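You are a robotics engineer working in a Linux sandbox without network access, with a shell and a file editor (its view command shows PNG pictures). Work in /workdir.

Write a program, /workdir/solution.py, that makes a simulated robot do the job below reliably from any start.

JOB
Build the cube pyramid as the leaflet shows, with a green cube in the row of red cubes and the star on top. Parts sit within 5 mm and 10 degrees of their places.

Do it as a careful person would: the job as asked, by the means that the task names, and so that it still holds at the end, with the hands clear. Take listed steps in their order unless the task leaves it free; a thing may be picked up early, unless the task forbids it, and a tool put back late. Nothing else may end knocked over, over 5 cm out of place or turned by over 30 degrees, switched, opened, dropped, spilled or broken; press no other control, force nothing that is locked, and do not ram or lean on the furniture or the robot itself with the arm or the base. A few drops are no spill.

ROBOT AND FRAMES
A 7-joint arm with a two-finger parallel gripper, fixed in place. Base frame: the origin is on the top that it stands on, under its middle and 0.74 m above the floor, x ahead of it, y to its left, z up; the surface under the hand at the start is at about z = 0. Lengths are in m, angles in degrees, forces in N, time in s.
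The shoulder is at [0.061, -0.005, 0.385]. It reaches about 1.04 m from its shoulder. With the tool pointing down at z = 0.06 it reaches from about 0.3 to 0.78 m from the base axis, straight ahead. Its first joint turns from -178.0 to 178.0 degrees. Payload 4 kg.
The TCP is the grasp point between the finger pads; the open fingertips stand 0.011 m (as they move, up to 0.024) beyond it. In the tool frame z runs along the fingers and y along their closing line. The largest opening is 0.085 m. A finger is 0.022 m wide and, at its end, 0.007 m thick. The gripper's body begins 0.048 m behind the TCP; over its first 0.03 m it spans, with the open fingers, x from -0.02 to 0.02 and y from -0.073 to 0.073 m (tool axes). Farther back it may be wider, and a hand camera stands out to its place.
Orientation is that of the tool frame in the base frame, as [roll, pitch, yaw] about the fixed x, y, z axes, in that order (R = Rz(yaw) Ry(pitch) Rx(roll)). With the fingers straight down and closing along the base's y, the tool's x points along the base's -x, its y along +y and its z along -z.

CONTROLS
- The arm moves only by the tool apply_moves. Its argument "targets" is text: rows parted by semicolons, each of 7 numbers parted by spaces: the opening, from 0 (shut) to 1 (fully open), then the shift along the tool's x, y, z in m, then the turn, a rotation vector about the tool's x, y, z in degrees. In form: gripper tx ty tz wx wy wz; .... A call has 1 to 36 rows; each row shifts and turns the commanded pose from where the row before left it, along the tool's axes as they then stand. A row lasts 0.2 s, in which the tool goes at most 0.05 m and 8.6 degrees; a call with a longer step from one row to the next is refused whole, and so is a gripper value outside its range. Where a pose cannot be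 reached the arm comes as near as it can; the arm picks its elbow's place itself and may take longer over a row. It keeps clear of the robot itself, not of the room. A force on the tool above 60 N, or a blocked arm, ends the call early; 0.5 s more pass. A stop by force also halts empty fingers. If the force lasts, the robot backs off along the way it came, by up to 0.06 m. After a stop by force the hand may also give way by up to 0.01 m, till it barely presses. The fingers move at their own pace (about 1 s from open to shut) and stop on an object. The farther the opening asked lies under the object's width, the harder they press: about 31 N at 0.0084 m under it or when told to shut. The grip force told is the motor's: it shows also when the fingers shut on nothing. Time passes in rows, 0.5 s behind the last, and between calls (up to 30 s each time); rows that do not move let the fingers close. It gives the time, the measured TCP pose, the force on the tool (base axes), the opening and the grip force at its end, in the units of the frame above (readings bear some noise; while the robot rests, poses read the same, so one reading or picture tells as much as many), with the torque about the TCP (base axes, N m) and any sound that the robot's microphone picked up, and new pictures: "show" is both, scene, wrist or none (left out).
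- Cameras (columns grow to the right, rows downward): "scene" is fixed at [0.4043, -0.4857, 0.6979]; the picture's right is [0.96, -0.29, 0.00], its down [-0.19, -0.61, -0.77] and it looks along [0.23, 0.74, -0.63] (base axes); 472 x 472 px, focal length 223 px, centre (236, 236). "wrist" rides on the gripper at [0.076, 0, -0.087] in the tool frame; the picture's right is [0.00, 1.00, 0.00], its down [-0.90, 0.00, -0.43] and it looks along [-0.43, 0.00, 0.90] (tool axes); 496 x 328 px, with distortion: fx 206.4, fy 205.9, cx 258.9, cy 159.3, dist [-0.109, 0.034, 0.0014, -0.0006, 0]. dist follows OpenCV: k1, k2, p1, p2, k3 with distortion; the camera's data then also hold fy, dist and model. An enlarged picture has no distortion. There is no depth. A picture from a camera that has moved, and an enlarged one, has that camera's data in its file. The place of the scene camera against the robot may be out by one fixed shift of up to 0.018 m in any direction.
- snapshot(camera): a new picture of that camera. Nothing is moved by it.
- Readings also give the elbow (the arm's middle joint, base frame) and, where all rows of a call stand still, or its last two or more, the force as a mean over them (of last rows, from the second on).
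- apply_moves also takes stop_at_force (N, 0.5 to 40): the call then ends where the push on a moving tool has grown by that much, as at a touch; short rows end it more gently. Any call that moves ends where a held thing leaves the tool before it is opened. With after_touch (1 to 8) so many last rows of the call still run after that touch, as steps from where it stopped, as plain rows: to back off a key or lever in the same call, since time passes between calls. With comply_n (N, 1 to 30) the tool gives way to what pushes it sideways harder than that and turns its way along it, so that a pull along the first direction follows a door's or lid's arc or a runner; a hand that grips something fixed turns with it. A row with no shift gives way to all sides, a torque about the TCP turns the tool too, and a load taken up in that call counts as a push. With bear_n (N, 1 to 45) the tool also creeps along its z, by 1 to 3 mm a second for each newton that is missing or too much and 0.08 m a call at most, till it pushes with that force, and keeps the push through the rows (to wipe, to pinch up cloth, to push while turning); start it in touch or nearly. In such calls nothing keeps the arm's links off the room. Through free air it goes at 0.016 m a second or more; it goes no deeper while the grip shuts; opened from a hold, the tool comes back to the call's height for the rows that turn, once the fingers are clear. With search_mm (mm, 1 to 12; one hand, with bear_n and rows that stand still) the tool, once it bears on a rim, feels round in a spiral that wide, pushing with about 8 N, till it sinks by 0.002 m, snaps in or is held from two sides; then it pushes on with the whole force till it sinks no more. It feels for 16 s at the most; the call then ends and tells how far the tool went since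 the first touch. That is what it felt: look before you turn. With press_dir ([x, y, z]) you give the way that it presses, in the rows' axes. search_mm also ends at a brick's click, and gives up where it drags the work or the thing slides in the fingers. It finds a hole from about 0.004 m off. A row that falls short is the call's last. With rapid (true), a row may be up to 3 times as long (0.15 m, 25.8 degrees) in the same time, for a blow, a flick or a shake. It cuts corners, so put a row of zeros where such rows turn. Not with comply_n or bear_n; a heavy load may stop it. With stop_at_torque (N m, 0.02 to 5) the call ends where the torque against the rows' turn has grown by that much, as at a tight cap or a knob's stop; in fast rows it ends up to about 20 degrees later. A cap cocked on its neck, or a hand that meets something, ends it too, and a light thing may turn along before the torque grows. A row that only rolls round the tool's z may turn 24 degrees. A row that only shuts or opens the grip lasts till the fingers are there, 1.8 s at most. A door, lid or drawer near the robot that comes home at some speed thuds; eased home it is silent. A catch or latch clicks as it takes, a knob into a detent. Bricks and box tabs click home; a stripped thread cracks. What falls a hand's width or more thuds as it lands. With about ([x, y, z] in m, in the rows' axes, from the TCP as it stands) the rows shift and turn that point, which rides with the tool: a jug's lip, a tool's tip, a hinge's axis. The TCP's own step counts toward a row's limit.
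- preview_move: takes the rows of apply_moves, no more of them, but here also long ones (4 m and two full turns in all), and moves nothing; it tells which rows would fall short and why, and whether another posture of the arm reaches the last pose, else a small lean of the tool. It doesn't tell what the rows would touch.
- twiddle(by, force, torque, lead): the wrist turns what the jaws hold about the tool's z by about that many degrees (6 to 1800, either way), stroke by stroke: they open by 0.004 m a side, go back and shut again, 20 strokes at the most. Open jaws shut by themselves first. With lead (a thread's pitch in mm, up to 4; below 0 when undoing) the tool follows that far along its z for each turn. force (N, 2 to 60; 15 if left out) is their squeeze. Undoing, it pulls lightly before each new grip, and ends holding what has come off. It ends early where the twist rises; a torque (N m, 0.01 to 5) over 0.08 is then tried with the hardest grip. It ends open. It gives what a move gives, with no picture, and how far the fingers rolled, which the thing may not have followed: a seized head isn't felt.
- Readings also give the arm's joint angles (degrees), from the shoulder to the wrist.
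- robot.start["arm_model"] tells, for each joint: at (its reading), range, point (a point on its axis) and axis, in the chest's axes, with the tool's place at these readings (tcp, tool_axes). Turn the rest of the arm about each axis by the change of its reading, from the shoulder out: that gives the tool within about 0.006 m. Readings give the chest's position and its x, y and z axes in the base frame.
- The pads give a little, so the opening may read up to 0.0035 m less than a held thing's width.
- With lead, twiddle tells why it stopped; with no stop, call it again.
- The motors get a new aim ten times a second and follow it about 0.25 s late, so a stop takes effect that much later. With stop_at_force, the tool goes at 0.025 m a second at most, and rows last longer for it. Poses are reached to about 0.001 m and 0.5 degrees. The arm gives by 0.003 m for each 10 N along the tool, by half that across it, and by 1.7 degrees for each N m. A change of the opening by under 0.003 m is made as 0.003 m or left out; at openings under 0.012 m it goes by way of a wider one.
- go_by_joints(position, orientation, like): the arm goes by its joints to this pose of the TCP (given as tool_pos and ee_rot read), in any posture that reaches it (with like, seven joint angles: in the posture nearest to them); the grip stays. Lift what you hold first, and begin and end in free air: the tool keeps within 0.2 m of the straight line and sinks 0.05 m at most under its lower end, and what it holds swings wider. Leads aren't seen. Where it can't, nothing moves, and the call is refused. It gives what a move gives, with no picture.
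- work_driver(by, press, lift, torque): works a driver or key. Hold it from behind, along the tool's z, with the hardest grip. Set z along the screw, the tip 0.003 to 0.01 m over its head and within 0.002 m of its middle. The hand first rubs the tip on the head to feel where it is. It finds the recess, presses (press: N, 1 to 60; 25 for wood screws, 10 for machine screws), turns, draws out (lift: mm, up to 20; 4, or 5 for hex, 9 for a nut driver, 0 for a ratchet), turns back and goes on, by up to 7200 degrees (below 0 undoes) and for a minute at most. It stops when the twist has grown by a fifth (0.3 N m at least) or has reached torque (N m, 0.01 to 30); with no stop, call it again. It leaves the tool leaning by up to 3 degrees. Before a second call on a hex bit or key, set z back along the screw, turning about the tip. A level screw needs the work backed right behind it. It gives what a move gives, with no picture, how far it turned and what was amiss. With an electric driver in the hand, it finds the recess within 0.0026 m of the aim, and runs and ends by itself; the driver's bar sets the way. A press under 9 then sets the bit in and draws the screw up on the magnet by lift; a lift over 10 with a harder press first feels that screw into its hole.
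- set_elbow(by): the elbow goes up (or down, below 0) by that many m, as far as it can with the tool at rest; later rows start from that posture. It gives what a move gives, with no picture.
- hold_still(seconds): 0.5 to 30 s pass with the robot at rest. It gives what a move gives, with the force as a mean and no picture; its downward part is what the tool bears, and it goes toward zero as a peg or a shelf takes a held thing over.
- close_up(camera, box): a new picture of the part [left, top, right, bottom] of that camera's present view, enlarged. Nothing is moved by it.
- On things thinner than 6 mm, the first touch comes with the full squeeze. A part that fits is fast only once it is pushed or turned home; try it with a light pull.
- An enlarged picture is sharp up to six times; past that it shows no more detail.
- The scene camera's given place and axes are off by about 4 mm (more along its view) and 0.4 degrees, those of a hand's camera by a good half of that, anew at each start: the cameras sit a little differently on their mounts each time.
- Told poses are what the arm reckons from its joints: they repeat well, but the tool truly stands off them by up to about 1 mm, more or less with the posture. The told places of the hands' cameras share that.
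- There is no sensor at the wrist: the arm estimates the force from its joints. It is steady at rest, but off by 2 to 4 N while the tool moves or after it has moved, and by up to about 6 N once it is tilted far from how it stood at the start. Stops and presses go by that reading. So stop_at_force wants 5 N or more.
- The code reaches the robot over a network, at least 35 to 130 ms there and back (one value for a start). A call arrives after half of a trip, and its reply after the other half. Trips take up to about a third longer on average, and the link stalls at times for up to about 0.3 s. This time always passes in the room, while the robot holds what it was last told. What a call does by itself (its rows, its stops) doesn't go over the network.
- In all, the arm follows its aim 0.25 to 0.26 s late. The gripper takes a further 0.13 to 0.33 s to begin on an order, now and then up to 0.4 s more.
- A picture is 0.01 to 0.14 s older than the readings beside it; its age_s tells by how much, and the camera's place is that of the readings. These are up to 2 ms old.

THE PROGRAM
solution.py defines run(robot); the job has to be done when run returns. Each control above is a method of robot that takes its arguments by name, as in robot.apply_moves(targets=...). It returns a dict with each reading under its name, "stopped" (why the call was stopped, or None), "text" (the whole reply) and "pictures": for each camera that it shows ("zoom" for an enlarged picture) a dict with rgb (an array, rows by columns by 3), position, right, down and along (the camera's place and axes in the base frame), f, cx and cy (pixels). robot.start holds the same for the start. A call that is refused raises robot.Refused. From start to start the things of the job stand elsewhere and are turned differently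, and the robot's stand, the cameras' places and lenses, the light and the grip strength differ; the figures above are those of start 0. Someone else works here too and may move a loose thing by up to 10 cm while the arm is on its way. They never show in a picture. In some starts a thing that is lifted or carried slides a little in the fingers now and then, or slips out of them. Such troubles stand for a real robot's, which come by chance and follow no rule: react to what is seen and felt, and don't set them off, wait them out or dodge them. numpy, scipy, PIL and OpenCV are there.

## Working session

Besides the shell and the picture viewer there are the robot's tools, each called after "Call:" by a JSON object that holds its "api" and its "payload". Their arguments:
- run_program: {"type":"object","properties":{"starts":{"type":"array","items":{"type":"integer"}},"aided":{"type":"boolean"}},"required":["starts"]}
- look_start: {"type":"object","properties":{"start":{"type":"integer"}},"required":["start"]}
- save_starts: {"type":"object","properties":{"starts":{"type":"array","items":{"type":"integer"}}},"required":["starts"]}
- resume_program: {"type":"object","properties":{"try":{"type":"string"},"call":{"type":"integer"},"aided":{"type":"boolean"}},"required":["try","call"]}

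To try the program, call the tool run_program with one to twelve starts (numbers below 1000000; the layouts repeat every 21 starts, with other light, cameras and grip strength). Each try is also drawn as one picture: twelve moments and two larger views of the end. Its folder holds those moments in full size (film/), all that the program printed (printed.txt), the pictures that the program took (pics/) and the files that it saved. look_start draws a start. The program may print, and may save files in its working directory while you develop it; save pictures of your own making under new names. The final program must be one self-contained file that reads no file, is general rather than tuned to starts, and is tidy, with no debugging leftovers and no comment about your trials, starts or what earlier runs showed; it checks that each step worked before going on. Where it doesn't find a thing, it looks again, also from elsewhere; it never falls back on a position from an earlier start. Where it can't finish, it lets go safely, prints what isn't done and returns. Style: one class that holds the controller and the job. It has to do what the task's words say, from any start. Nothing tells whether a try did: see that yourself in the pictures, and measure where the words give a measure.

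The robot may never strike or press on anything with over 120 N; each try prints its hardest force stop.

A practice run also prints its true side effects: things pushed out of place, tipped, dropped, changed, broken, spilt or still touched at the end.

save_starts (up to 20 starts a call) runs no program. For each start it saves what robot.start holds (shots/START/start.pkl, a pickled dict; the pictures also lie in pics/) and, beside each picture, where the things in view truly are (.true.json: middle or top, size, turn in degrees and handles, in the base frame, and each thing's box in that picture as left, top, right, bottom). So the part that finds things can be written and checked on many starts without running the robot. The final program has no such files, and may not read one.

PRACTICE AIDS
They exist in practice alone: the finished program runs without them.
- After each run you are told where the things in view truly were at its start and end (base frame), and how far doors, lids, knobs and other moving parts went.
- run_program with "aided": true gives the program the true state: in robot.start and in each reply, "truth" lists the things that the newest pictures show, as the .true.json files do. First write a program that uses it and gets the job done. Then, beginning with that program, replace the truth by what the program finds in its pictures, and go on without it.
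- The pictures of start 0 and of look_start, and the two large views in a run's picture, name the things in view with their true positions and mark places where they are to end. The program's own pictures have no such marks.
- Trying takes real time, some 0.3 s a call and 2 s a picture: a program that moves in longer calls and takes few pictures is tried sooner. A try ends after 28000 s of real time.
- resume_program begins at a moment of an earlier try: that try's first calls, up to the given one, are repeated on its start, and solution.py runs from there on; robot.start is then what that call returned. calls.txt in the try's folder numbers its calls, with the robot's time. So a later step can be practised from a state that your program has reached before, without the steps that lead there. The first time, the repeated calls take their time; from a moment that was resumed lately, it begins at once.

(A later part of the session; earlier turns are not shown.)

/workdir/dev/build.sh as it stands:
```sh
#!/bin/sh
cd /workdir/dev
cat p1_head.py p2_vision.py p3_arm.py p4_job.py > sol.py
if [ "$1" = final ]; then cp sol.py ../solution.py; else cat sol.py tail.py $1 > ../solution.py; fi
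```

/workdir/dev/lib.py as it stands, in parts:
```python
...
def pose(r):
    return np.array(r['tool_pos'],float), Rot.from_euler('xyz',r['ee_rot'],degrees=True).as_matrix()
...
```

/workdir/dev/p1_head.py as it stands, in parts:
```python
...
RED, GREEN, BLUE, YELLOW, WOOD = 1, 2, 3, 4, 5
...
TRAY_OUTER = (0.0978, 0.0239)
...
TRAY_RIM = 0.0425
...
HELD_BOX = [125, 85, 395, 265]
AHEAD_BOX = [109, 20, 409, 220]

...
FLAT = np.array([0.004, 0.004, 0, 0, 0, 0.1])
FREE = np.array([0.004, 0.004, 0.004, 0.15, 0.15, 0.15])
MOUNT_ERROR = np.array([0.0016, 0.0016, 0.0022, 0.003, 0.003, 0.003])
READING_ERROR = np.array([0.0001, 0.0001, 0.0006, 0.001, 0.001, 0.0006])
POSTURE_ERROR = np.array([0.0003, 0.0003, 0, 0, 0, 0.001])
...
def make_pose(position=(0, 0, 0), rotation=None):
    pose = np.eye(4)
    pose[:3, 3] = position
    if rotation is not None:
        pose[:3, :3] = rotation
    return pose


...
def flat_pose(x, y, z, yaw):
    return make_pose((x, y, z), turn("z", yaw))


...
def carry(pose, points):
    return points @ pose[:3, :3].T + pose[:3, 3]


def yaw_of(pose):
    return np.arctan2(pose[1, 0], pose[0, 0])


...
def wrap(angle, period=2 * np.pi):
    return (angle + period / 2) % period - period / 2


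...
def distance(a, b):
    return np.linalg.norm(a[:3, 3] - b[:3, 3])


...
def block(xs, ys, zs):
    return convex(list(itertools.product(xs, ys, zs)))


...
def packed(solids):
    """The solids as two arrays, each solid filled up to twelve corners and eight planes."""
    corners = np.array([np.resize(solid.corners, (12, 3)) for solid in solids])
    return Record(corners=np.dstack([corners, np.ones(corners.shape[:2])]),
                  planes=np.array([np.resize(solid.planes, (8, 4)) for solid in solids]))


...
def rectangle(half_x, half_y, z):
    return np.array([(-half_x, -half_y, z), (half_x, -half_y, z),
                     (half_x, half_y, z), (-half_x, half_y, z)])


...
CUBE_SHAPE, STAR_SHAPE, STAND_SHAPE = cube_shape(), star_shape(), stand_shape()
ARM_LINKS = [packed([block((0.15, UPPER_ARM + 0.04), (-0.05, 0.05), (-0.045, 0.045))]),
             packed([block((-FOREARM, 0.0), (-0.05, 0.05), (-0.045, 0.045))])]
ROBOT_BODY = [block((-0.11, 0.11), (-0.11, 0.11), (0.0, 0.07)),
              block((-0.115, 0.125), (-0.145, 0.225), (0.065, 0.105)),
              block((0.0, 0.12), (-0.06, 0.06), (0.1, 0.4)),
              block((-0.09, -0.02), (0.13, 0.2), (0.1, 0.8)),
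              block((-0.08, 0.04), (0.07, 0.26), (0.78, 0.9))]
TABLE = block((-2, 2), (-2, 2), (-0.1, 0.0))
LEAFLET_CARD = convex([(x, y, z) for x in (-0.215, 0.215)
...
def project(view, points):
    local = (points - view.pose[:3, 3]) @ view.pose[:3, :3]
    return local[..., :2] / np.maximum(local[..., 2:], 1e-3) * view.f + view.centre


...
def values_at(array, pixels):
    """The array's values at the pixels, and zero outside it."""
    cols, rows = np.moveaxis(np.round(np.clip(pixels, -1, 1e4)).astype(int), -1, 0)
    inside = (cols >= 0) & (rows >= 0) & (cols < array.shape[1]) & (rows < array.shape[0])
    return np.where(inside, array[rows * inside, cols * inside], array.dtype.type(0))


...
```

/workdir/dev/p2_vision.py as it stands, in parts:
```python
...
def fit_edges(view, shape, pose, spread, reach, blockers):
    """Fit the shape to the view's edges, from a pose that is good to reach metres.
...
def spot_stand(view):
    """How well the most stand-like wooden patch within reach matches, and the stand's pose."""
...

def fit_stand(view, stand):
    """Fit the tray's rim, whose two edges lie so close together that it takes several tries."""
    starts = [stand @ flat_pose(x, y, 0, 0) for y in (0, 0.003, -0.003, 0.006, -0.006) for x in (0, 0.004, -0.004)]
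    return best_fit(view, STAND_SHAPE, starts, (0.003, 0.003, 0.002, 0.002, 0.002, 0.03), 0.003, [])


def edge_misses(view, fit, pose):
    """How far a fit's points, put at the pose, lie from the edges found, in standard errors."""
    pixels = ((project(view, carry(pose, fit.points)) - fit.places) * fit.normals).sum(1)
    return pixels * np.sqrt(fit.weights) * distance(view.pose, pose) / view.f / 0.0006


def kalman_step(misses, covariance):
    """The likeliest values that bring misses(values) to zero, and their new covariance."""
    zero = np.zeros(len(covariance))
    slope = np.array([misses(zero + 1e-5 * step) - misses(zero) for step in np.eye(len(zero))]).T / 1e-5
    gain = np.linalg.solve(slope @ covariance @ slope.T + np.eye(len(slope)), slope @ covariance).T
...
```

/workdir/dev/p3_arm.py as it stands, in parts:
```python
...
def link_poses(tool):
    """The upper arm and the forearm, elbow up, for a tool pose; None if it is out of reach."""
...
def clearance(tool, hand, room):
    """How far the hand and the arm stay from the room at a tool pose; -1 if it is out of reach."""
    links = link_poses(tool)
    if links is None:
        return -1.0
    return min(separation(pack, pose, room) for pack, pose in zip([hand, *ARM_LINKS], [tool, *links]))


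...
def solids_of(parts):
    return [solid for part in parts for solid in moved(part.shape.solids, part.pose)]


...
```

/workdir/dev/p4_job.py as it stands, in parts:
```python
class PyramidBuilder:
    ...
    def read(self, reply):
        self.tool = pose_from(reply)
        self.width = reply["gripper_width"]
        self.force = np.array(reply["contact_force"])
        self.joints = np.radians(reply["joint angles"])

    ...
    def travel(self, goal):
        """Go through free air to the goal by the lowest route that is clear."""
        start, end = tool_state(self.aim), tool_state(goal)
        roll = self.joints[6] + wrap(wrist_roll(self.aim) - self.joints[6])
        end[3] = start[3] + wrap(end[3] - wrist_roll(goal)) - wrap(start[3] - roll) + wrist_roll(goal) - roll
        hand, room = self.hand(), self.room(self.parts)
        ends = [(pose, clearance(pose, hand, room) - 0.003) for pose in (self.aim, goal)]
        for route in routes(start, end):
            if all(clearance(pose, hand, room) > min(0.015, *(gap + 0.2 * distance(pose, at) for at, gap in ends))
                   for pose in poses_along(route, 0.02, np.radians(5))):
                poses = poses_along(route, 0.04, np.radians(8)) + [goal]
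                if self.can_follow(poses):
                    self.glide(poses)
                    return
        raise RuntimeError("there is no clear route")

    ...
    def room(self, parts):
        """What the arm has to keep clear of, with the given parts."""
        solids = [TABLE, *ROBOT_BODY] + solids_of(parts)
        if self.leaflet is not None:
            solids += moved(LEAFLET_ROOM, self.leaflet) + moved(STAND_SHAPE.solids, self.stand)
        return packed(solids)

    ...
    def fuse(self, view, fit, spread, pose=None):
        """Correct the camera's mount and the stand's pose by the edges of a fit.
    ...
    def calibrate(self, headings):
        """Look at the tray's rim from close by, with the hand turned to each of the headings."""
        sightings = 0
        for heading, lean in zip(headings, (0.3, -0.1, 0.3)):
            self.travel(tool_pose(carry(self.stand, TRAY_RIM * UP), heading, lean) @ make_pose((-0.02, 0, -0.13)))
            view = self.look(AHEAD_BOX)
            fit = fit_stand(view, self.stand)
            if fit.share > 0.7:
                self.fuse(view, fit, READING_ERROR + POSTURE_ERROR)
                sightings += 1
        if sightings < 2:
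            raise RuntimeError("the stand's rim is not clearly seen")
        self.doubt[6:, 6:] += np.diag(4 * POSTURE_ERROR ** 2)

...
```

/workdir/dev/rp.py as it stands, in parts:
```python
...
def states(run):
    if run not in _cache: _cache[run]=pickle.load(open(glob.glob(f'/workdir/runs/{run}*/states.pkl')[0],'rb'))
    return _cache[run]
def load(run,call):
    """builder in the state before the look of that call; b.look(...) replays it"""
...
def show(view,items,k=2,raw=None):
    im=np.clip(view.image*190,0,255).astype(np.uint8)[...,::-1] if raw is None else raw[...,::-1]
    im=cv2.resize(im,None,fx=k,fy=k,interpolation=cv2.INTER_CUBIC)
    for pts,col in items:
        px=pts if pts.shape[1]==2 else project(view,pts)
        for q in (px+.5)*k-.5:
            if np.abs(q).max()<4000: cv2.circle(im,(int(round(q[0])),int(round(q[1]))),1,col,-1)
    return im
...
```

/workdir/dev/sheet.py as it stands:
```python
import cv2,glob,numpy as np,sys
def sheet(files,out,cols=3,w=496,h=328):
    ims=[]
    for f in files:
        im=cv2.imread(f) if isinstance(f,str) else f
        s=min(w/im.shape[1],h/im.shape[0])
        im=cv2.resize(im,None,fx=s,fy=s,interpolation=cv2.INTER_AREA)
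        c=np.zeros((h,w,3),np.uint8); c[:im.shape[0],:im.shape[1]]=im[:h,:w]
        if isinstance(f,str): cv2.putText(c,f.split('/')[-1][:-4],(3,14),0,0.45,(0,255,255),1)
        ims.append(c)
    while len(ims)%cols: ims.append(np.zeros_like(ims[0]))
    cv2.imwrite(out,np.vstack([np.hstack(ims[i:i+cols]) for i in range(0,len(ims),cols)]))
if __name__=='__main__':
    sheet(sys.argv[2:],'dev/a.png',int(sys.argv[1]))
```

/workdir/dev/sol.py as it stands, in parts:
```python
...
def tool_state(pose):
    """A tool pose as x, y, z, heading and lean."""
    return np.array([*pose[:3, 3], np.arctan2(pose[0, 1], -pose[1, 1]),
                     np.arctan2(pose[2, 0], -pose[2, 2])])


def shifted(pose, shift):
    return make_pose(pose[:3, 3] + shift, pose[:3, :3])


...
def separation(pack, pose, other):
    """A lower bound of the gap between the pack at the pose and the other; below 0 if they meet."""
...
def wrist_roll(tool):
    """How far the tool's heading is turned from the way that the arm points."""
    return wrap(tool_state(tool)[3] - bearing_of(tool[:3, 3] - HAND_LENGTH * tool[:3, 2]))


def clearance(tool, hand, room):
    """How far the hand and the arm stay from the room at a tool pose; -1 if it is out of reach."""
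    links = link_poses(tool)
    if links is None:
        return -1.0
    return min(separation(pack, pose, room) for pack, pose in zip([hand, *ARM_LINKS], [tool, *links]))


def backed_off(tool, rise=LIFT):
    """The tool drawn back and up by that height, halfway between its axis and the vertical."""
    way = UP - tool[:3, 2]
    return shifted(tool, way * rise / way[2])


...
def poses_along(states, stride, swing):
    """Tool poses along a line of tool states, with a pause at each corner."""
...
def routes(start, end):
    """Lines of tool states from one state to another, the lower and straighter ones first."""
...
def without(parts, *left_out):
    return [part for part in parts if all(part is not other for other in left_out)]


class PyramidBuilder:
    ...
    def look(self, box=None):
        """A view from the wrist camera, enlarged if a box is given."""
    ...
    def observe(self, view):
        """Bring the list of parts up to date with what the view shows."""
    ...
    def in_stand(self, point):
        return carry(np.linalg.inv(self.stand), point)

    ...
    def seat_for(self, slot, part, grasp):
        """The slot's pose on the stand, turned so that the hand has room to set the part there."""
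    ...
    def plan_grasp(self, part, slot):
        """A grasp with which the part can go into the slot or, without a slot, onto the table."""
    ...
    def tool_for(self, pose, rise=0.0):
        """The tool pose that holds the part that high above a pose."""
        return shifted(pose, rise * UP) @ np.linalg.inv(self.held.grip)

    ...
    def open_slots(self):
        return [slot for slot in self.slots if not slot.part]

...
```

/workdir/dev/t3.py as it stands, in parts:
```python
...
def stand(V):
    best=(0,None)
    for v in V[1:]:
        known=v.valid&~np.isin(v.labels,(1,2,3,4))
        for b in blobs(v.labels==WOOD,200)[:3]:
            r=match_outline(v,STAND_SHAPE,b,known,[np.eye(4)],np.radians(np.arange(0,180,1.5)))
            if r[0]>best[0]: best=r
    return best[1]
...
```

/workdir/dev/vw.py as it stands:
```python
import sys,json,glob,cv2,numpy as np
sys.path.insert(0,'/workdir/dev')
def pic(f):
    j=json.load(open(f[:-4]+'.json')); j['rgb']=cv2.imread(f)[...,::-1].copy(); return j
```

View /workdir/dev/a.png

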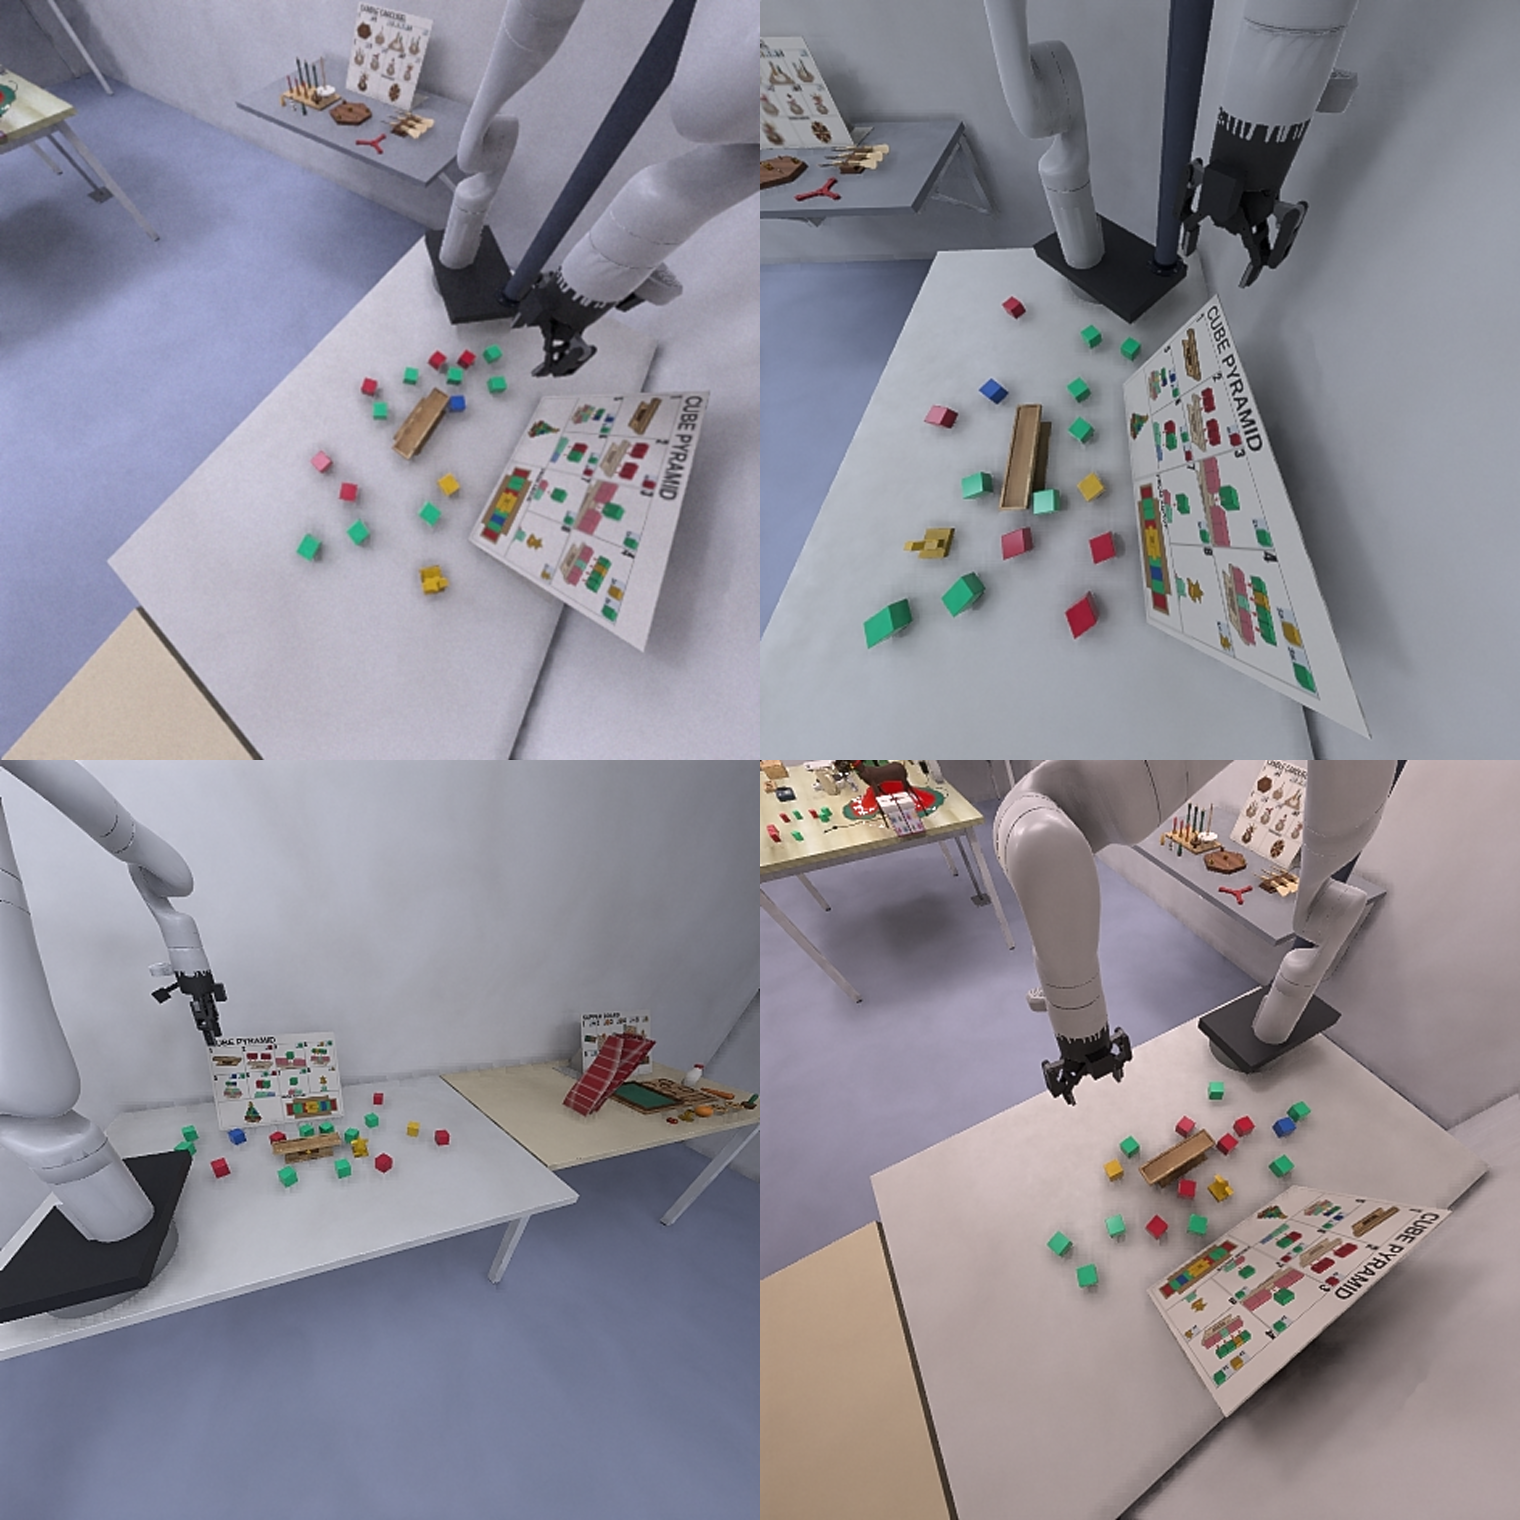

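```bash
cd /workdir/dev; python3 rp.py 014_start2 1.6 15 21 92 94 96 99; grep -c JAM ../runs/014_start2/log.txt; grep "JAM" ../runs/014_start2/log.txt | head -30 | cut -c1-150; grep -E "rim|CAL" ../runs/014_start2/log.txt | head -24
```

```text
129
[97 131s]   lower JAM to 2.5 at [0.2, -0.6, 8.1] in stand [72.5, -0.3, 62.1] f [-0.4, 0.4, 0.4] [-0.08, 0.12, 0.05]
[101 135s]   lower JAM to 2.5 at [0.3, -0.5, 7.7] in stand [72.5, 0.6, 61.7] f [0.0, -0.2, 0.8] [-0.16, 0.11, -0.19]
[106 141s]   lower JAM to 2.5 at [-0.3, -0.7, 8.0] in stand [72.2, -1.4, 62.0] f [0.3, 0.3, 0.5] [-0.1, 0.08, -0.19]
[110 145s]   lower JAM to 2.5 at [-0.4, -0.0, 8.0] in stand [72.3, -0.3, 62.0] f [0.8, 0.7, 0.2] [-0.14, 0.01, -0.2]
[114 149s]   lower JAM to 2.5 at [-0.3, -0.2, 8.2] in stand [71.2, -0.3, 62.2] f [1.3, 0.1, 0.1] [0.03, 0.26, -0.08]
[118 153s]   lower JAM to 2.5 at [0.1, 0.3, 8.1] in stand [71.7, 1.7, 62.1] f [0.5, -0.1, -0.1] [-0.13, 0.19, 0.09]
[123 158s]   lower JAM to 2.5 at [-0.3, 0.5, 8.1] in stand [71.3, -1.2, 62.1] f [0.4, 1.0, 0.2] [-0.18, 0.26, -0.15]
[130 166s]   lower JAM to 2.5 at [-0.2, 0.5, 8.2] in stand [72.0, 0.9, 62.2] f [-0.1, 0.8, -0.3] [-0.24, 0.17, -0.1]
[134 170s]   lower JAM to 2.5 at [0.4, -0.3, 8.1] in stand [71.8, -0.6, 62.1] f [-0.2, 0.9, -0.2] [-0.02, 0.17, -0.07]
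[138 174s]   lower JAM to 2.5 at [-0.3, -0.4, 8.0] in stand [71.4, 0.2, 62.0] f [-0.3, 1.4, 0.0] [-0.22, 0.03, -0.16]
[142 178s]   lower JAM to 2.5 at [0.2, 0.0, 8.1] in stand [72.6, -0.6, 62.1] f [-1.0, 1.8, -0.3] [-0.21, -0.02, -0.16]
[147 183s]   lower JAM to 2.5 at [0.5, -0.2, 8.0] in stand [73.6, 0.3, 62.0] f [-0.1, 1.2, 0.5] [-0.25, 0.03, -0.09]
[174 215s]   lower JAM to 2.5 at [0.1, 0.3, 7.4] in stand [71.8, 0.2, 61.4] f [0.0, 1.6, 1.2] [-0.22, 0.07, -0.12]
[182 223s]   lower JAM to 2.5 at [-0.5, -0.4, 6.9] in stand [71.9, 0.1, 60.9] f [0.3, 2.4, -0.1] [-0.27, 0.16, -0.1]
[186 228s]   lower JAM to 2.5 at [0.5, -0.2, 7.4] in stand [72.4, -0.5, 61.4] f [0.9, 2.1, 0.2] [-0.38, 0.24, -0.13]
[190 232s]   lower JAM to 2.5 at [0.1, 0.6, 7.3] in stand [72.2, 0.5, 61.3] f [0.5, 1.3, -0.3] [-0.17, 0.12, -0.09]
[194 236s]   lower JAM to 2.5 at [0.4, -0.8, 7.3] in stand [72.1, -0.3, 61.3] f [-1.4, 0.5, 0.5] [-0.05, -0.13, -0.16]
[198 240s]   lower JAM to 2.5 at [0.2, -0.6, 7.4] in stand [72.5, 1.1, 61.4] f [-0.4, 1.3, -0.3] [-0.21, 0.08, -0.13]
[202 244s]   lower JAM to 2.5 at [0.3, 0.4, 7.5] in stand [71.8, -0.9, 61.5] f [-0.6, 1.2, 0.0] [-0.14, -0.03, -0.11]
[206 248s]   lower JAM to 2.5 at [-0.2, 0.2, 6.9] in stand [72.2, 0.7, 60.9] f [0.2, 0.3, -0.7] [0.09, 0.14, -0.05]
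[210 253s]   lower JAM to 2.5 at [0.2, 0.1, 7.2] in stand [71.4, -0.5, 61.2] f [2.2, 0.8, -0.7] [-0.1, 0.14, -0.08]
[214 257s]   lower JAM to 2.5 at [0.1, 0.4, 7.3] in stand [71.0, 1.1, 61.3] f [1.1, 0.5, -1.2] [0.0, 0.12, -0.2]
[218 261s]   lower JAM to 2.5 at [0.1, -0.0, 7.2] in stand [72.6, -0.7, 61.2] f [0.3, 0.7, -0.9] [-0.04, 0.06, -0.24]
[224 268s]   lower JAM to 2.5 at [-0.3, 0.1, 7.3] in stand [72.8, -0.1, 61.3] f [0.2, 0.3, -0.5] [0.05, 0.03, -0.03]
[228 272s]   lower JAM to 2.5 at [-0.3, -0.3, 7.2] in stand [70.7, -0.4, 61.2] f [0.6, 1.0, 0.2] [-0.16, 0.18, -0.16]
[238 282s]   lower JAM to 2.5 at [-0.6, 0.2, 7.2] in stand [71.3, -0.2, 61.2] f [0.9, 1.4, 1.2] [-0.08, 0.32, -0.11]
[243 288s]   lower JAM to 2.5 at [-0.5, 0.5, 7.0] in stand [71.1, 0.7, 61.0] f [0.8, 0.6, -0.2] [-0.12, 0.31, -0.17]
[247 292s]   lower JAM to 2.5 at [0.1, -0.7, 7.1] in stand [72.4, -1.1, 61.1] f [0.3, 1.9, 0.4] [-0.21, 0.08, 0.01]
[254 299s]   lower JAM to 2.5 at [-0.2, -0.2, 7.3] in stand [72.5, -0.3, 61.3] f [-0.2, 0.4, -0.4] [0.12, 0.06, 0.04]
[259 305s]   lower JAM to 2.5 at [-0.4, -0.1, 7.1] in stand [71.1, -0.3, 61.1] f [0.0, 1.0, 0.2] [-0.12, 0.19, -0.14]
[15 18s]   rim 1.0 232 mount [-0.4, 0.6, -3.1] [0.1, 0.1, 0.0] stand [398.1, -113.9] -45.12
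[18 22s]   rim 0.93 216 mount [-0.2, 0.4, -2.5] [-2.2, -1.6, -1.2] stand [398.7, -113.7] -45.08
[21 27s]   rim 0.93 216 mount [0.8, -0.8, -2.8] [-1.6, -2.5, -1.3] stand [398.2, -115.2] -45.07
[21 27s] CAL mount [0.8, -0.8, -2.8] [-1.6, -2.5, -1.3] stand [398.2, -115.2] -45.07 leaflet [554.3, 8.8, 0.0] yaw -47.0 tilt 0.0
[50 69s]   rim 0.86 82 mount [2.0, -0.3, -2.7] [-0.6, -5.0, -4.2] stand [399.8, -116.1] -45.06
[52 71s]   rim 0.95 78 mount [2.1, -0.4, -2.9] [-1.0, -5.3, -4.2] stand [399.8, -116.1] -45.05
[54 74s]   rim 0.96 70 mount [2.2, -0.5, -2.9] [-1.4, -5.3, -4.1] stand [399.5, -116.4] -45.05
[70 96s]   rim 0.99 108 mount [2.1, -0.2, -3.0] [-0.5, -4.8, -3.2] stand [399.3, -116.6] -45.06
[72 98s]   rim 0.98 84 mount [2.1, -0.2, -3.0] [-0.5, -4.8, -3.2] stand [399.5, -116.4] -45.07
[75 102s]   rim 0.96 68 mount [2.1, -0.3, -3.0] [-0.9, -4.7, -3.1] stand [399.2, -116.7] -45.1
[92 125s]   rim 0.98 96 mount [2.0, -0.4, -3.1] [-1.3, -3.8, -3.6] stand [398.9, -116.1] -45.04
[94 127s]   rim 0.74 29 mount [2.0, -0.4, -3.1] [-1.3, -3.8, -3.4] stand [399.0, -115.9] -45.03
[96 130s]   rim 0.98 45 mount [2.0, -0.1, -3.1] [-0.3, -3.5, -3.7] stand [399.3, -116.0] -45.09
[99 132s]   rim 0.83 39 mount [2.0, -0.1, -3.1] [-0.0, -3.5, -3.7] stand [399.4, -116.3] -45.11
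[103 137s]   rim 0.8 37 mount [2.0, -0.1, -3.1] [0.1, -3.4, -3.7] stand [399.9, -116.5] -45.15
[108 142s]   rim 0.78 36 mount [2.0, -0.1, -3.0] [0.1, -3.4, -3.6] stand [399.7, -116.4] -45.15
[112 146s]   rim 0.9 43 mount [2.0, -0.0, -3.0] [0.2, -3.3, -3.5] stand [399.5, -116.4] -45.13
[116 150s]   rim 0.8 37 mount [2.0, -0.0, -3.0] [0.3, -3.3, -3.5] stand [399.8, -116.7] -45.12
[120 154s]   rim 0.87 40 mount [2.0, -0.0, -3.0] [0.3, -3.3, -3.5] stand [399.8, -116.4] -45.15
[125 159s]   rim 0.76 38 mount [2.0, 0.0, -3.0] [0.4, -3.3, -3.5] stand [399.8, -116.8] -45.19
[132 167s]   rim 0.85 39 mount [2.0, 0.0, -3.0] [0.5, -3.3, -3.5] stand [399.8, -116.5] -45.18
[136 171s]   rim 0.83 38 mount [2.0, 0.0, -3.0] [0.5, -3.3, -3.4] stand [400.0, -116.6] -45.17
[140 175s]   rim 0.81 38 mount [2.0, 0.0, -3.0] [0.5, -3.2, -3.3] stand [399.9, -116.8] -45.22
[144 179s]   rim 0.94 45 mount [2.0, 0.0, -3.0] [0.5, -3.2, -3.3] stand [399.6, -116.5] -45.21
```

View /workdir/dev/a.png

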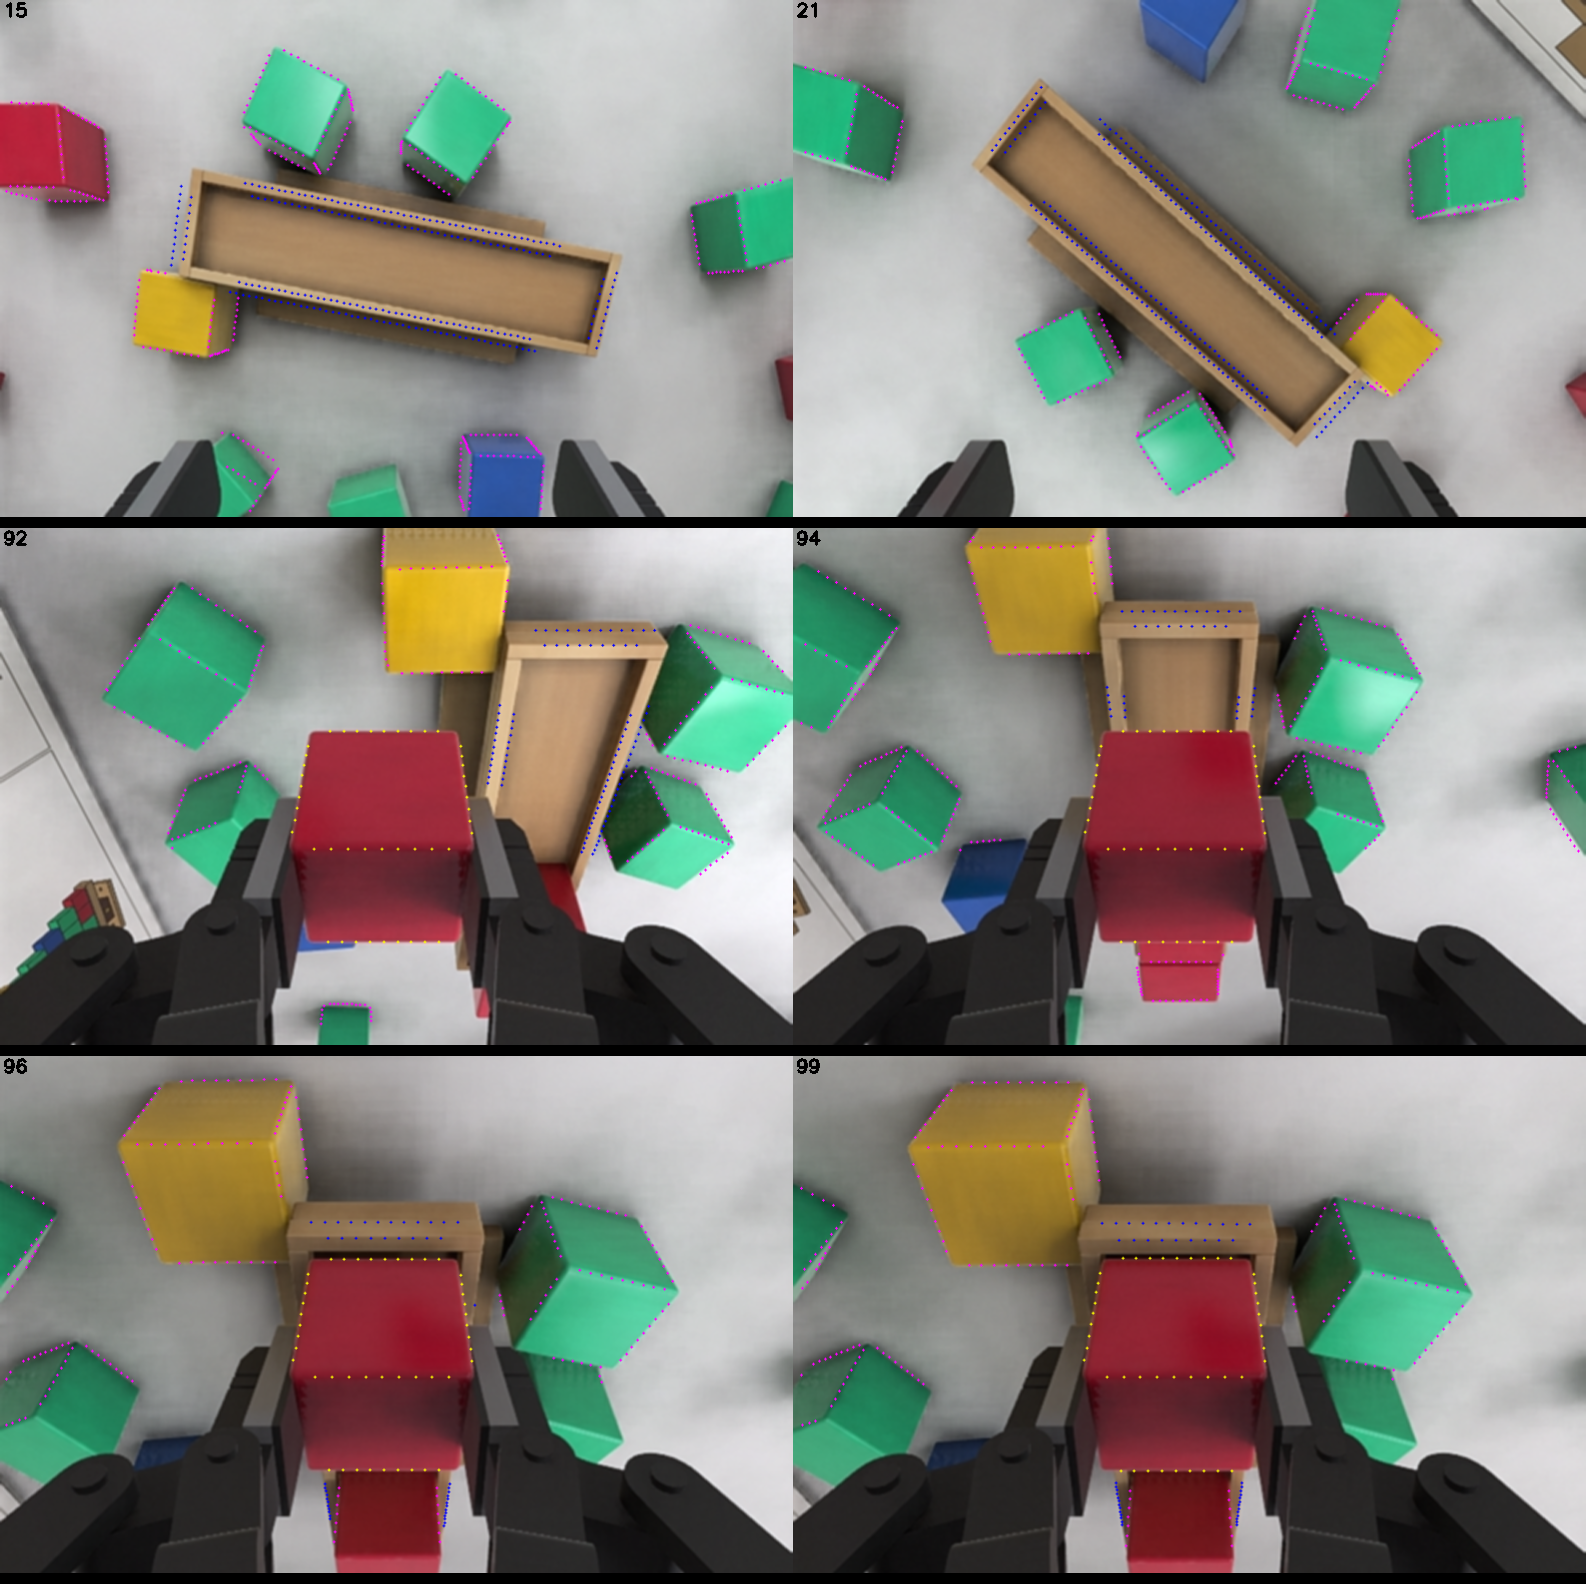

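```bash
cd /workdir/dev; cat > t22.py <<'E'
from rp import *
import sol
run='014_start6'; sts=states(run); print([s['call'] for s in sts][-14:])
b=load(run,114)
b.observe(b.look())
part=min(b.parts,key=lambda p:np.linalg.norm(p.pose[:2,3]-(.206,.19)))
slot=b.open_slots()[0]; g=b.plan_grasp(part,slot); part.grip=g.grip; part.hold=g.hold; b.held=part; b.parts=without(b.parts,part); b.width=.036; b.opening=0
b.aim=b.tool=backed_off(g.tool); b.joints=np.radians([24, 43, -42, 139, 69, 31, -52])
seat=b.seat_for(slot,part,part)
side=np.sign(b.in_stand(b.aim[:3,3])[1])*Y
goal=b.tool_for(b.stand@shifted(seat,.06*side),.051)
print(tool_state(b.aim),tool_state(goal), np.degrees(wrist_roll(b.aim)))
hand,room=b.hand(),b.room(b.parts)
start,end=tool_state(b.aim),tool_state(goal)
for route in list(routes(start,end))[:5]:
    print([round(clearance(p,hand,room)*1e3) for p in poses_along(route,.02,np.radians(5))])
    print('  h',[round(separation(hand,p,room)*1e3) for p in poses_along(route,.02,np.radians(5))])
E
python3 t22.py; sed -n '110,125p' ../runs/014_start6/log.txt | cut -c1-200
```

```text
[71, 78, 80, 82, 89, 92, 99, 101, 104, 111, 114, 121, 122, 127]
[ 0.2077089   0.19508187  0.11146585  1.3119069  -0.08726646] [ 0.44880355  0.13982424  0.12046585 -0.00151287 -0.08726646] 20.12470106828415
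[12, 21, 30, 32, 21, 12, 9, 10, 11, 11, 12, 12, 13, 15, 20, 19, 23]
  h [35, 31, 43, 32, 21, 12, 9, 10, 11, 11, 12, 12, 13, 15, 20, 19, 23]
[12, 6, 6, 6, 6, 9, 11, 13, 15, 17, 18, 29, 43, 55, 55, 55, 55, 55, 55, 55, 55, 55, 35, 23]
  h [35, 48, 48, 48, 48, 63, 58, 55, 55, 55, 55, 55, 55, 55, 55, 55, 55, 55, 55, 55, 55, 55, 35, 23]
[12, 6, 6, 6, 6, 6, 6, 6, 9, 11, 13, 15, 17, 18, 19, 20, 21, 21, 30, 45, 59, 73, 87, 98, 98, 95, 75, 55, 35, 23]
  h [35, 48, 48, 48, 55, 63, 82, 82, 82, 89, 94, 109, 115, 115, 115, 115, 115, 115, 115, 115, 115, 115, 115, 115, 115, 95, 75, 55, 35, 23]
[12, 6, 6, 6, 6, 6, 6, 6, 6, 6, 6, 6, 9, 11, 13, 15, 17, 18, 19, 20, 21, 21, 22, 22, 22, 24, 40, 56, 56, 66, 76, 88, 98, 95, 75, 55, 35, 23]
  h [35, 48, 48, 48, 58, 67, 86, 84, 83, 83, 83, 83, 84, 91, 99, 109, 119, 131, 143, 157, 171, 186, 195, 195, 195, 195, 195, 195, 195, 175, 155, 135, 115, 95, 75, 55, 35, 23]
[12, 6, 6, 6, 6, 6, 6, 6, 6, 6, 6, 6, 6, 6, 6, 6, 9, 11, 13, 15, 17, 18, 19, 20, 21, 21, 22, 22, 22, 22, 23, 25, 25, 31, 38, 47, 56, 66, 76, 88, 99, 95, 75, 55, 35, 23]
  h [35, 48, 48, 48, 60, 69, 85, 84, 83, 83, 83, 83, 83, 83, 83, 83, 79, 84, 92, 104, 116, 130, 143, 157, 171, 186, 200, 216, 231, 247, 264, 275, 275, 255, 235, 215, 195, 175, 155, 135, 115, 95, 75, 55, 35, 23]
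[118 164s] TROUBLE in travel there is no clear route
[118 164s] PLACE red cube 4 of row 1
[118 164s] TROUBLE in travel there is no clear route
[118 164s] PLACE red cube 4 of row 1
[118 164s] TROUBLE in travel there is no clear route
[118 164s] PLACE red cube 4 of row 1
[118 164s] TROUBLE in travel there is no clear route
[118 164s] PLACE red cube 4 of row 1
[118 164s] TROUBLE in travel there is no clear route
[118 164s] PLACE red cube 4 of row 1
[118 164s] TROUBLE in travel there is no clear route
[118 164s] PLACE red cube 4 of row 1
[118 164s] TROUBLE in travel there is no clear route
[118 164s] PLACE red cube 4 of row 1
[118 164s] TROUBLE in travel there is no clear route
[118 164s] PLACE red cube 4 of row 1
```

```bash
cd /workdir/dev; python3 - <<'E'
import re
def sub(f,a,b):
    s=open(f).read(); assert s.count(a)==1,(f,a,s.count(a)); open(f,'w').write(s.replace(a,b))
sub('p1_head.py','AHEAD_BOX = [109, 20, 409, 220]','AHEAD_BOX = [94, 0, 424, 220]')
sub('p1_head.py','MOUNT_ERROR = np.array([0.0016, 0.0016, 0.0022, 0.003, 0.003, 0.003])','MOUNT_ERROR = np.array([0.0025, 0.0025, 0.0035, 0.004, 0.004, 0.004])')
sub('p1_head.py','TABLE = block(','ROBOT_PACK = packed(ROBOT_BODY)\nTABLE = block(')
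s=open('p2_vision.py').read()
a=s.index('def fit_stand'); b=s.index('def edge_misses')
s=s[:a]+'''def fit_stand(view, stand):
    """Fit the tray's rim. Its edges lie close together, so the wood's ends decide between fits."""
    def merit(fit):
        inside, outside = (values_at(view.labels, project(view, carry(fit.pose, ends))) == WOOD
                           for ends in (rectangle(TRAY_OUTER[0] + step, 0.01, TRAY_RIM) for step in (-0.0025, 0.0025)))
        return fit.share + 0.3 * np.mean(inside & ~outside)

    rough = spot_stand(view)[1]
    if rough is not None:
        stand = flat_pose(*rough[:3, 3], yaw_of(stand) + wrap(yaw_of(rough) - yaw_of(stand), np.pi))
    steps = np.linspace(-0.009, 0.009, 7)
    return max((fit_edges(view, STAND_SHAPE, stand @ flat_pose(x, y, 0, 0), (0.003, 0.003, 0.002, 0.002, 0.002, 0.03),
                          0.003, []) for x in steps for y in steps), key=merit)


'''+s[b:]
open('p2_vision.py','w').write(s)
sub('p3_arm.py','''    """How far the hand and the arm stay from the room at a tool pose; -1 if it is out of reach."""
    links = link_poses(tool)
    if links is None:
        return -1.0
    return min(separation(pack, pose, room) for pack, pose in zip([hand, *ARM_LINKS], [tool, *links]))''',
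'''    """How far hand and arm stay from the room, and the hand from the robot; -1 if out of reach."""
    links = link_poses(tool)
    if links is None:
        return -1.0
    return min(separation(hand, tool, ROBOT_PACK),
               *(separation(pack, pose, room) for pack, pose in zip([hand, *ARM_LINKS], [tool, *links])))''')
sub('p4_job.py','solids = [TABLE, *ROBOT_BODY] + solids_of(parts)','solids = [TABLE] + solids_of(parts)')
sub('p4_job.py','''        for route in routes(start, end):
            if all(clearance(pose, hand, room) > min(0.015, *(gap + 0.2 * distance(pose, at) for at, gap in ends))''',
'''        for margin, route in itertools.product((0.015, 0.005), routes(start, end)):
            if all(clearance(pose, hand, room) > min(margin, *(gap + 0.2 * distance(pose, at) for at, gap in ends))''')
sub('p4_job.py','make_pose((-0.02, 0, -0.13)))','make_pose((-0.022, 0, -0.155)))')
E
./build.sh; cat > t23.py <<'E'
from rp import *
import sys,time
for run in sys.argv[1:]:
    sts=states(run)
    print(run)
    m0=sts[0]['mount']
    cal=[s for s in sts if s['leaflet'] is not None and not s['parts'] and not s['held']][:3]
    B=None
    for s in cal:
        b=load(run,s['call'])
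        if B is None: b.mount=m0; b.stand=cal[0]['stand']; b.doubt=np.diag(np.r_[MOUNT_ERROR,FLAT]**2)
        else: b.mount,b.stand,b.doubt=B.mount,B.stand,B.doubt
        B=b; v=b.look([1,1,1,1]); t=time.time()
        sh,rough=spot_stand(v)
        f=fit_stand(v,b.stand); 
        print('  ',s['call'],'rough',round(sh,2),(rough[:2,3]*1e3).round(1),'fit',round(f.share,3),f.count,(f.pose[:3,3]*1e3).round(1),round(time.time()-t,1),end=' ')
        b.fuse(v,f,READING_ERROR+POSTURE_ERROR)
        print('mount',((np.linalg.inv(m0)@b.mount)[:3,3]*1e3).round(1),'stand',(b.stand[:2,3]*1e3).round(1),np.degrees(yaw_of(b.stand)).round(2))
E
python3 t23.py 014_start1 014_start2 014_start6 013_start0
```

```text
014_start1
   15 rough 0.93 [453.2 245.9] fit 0.991 230 [4.536e+02 2.461e+02 3.000e-01] 1.8 mount [0.2 0.  0.3] stand [453.4 246.1] 0.04
   18 rough 0.86 [467.3 243.2] fit 0.978 222 [464.8 244.6  -0.6] 1.8 mount [-6.6  1.6  0.6] stand [459.7 249.7] -0.04
   21 rough 0.93 [460.  249.2] fit 1.0 232 [459.9 249.5   0. ] 1.9 mount [-6.5  1.6  0.7] stand [459.8 249.6] -0.04
014_start2
   15 rough 0.91 [ 398.9 -113.6] fit 1.0 232 [ 397.7 -113.8   -3.3] 1.7 mount [-0.8  0.9 -3.2] stand [ 398.6 -113.8] -45.12
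   18 rough 0.89 [ 399.8 -112.3] fit 1.0 232 [ 395.8 -110.4    1.2] 2.0 mount [ 2.5 -1.  -3. ] stand [ 395.7 -113.2] -45.01
   21 rough 0.93 [ 397.6 -114. ] fit 0.996 231 [ 396.1 -113.1   -0.5] 2.0 mount [ 2.2 -0.9 -3.2] stand [ 395.9 -113.1] -45.0
014_start6
   15 rough 0.89 [411.5 204.6] fit 1.0 232 [409.2 202.9  -2.5] 1.9 mount [-0.4  0.5 -2.5] stand [409.7 203.2] -0.05
   18 rough 0.91 [410.3 200. ] fit 0.905 210 [407.8 199.3   1.1] 2.0 mount [-0.1 -2.1 -2.9] stand [410.2 200.4] -0.07
   21 rough 0.9 [412.8 201. ] fit 0.991 230 [ 4.101e+02  1.997e+02 -2.000e-01] 2.4 mount [ 0.1 -2.3 -2.9] stand [410.2 200.1] -0.07
013_start0
   15 rough 0.95 [460.8  99.8] fit 1.0 232 [460.8  99.5   1.4] 1.7 mount [-0.4  0.   1.3] stand [461.   99.7] -0.41
   18 rough 0.89 [473.8 102.4] fit 0.768 172 [463.4  97.    0.8] 1.6 mount [-2.1 -0.7  1.6] stand [463.2  99.1] -0.39
   21 rough 0.95 [457.9 102.6] fit 1.0 232 [457.9 102.    1. ] 2.2 mount [-2.4  0.2  2.2] stand [461.1  99.9] -0.3
```

```bash
cd /workdir/dev; cat > t24.py <<'E'
from rp import *
ims=[]
for run,c in (('013_start0',18),('014_start6',18)):
    b=load(run,c); v=b.look([1,1,1,1]); sh,r=spot_stand(v); f=fit_stand(v,b.stand)
    print(np.degrees(yaw_of(r)),np.degrees(yaw_of(f.pose)))
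    ims.append(show(v,[(carry(r,STAND_SHAPE.points),(0,0,255)),(carry(f.pose,STAND_SHAPE.points),(255,0,0))],1.6))
    ims.append(cv2.resize(np.dstack([(v.labels==WOOD).astype(np.uint8)*255]*3),None,fx=1.6,fy=1.6))
sheet(ims,'a.png',2,793,528)
E
python3 t24.py
```

```text
0.0 -0.3926729915170411
0.0 -0.11880095414984228
```

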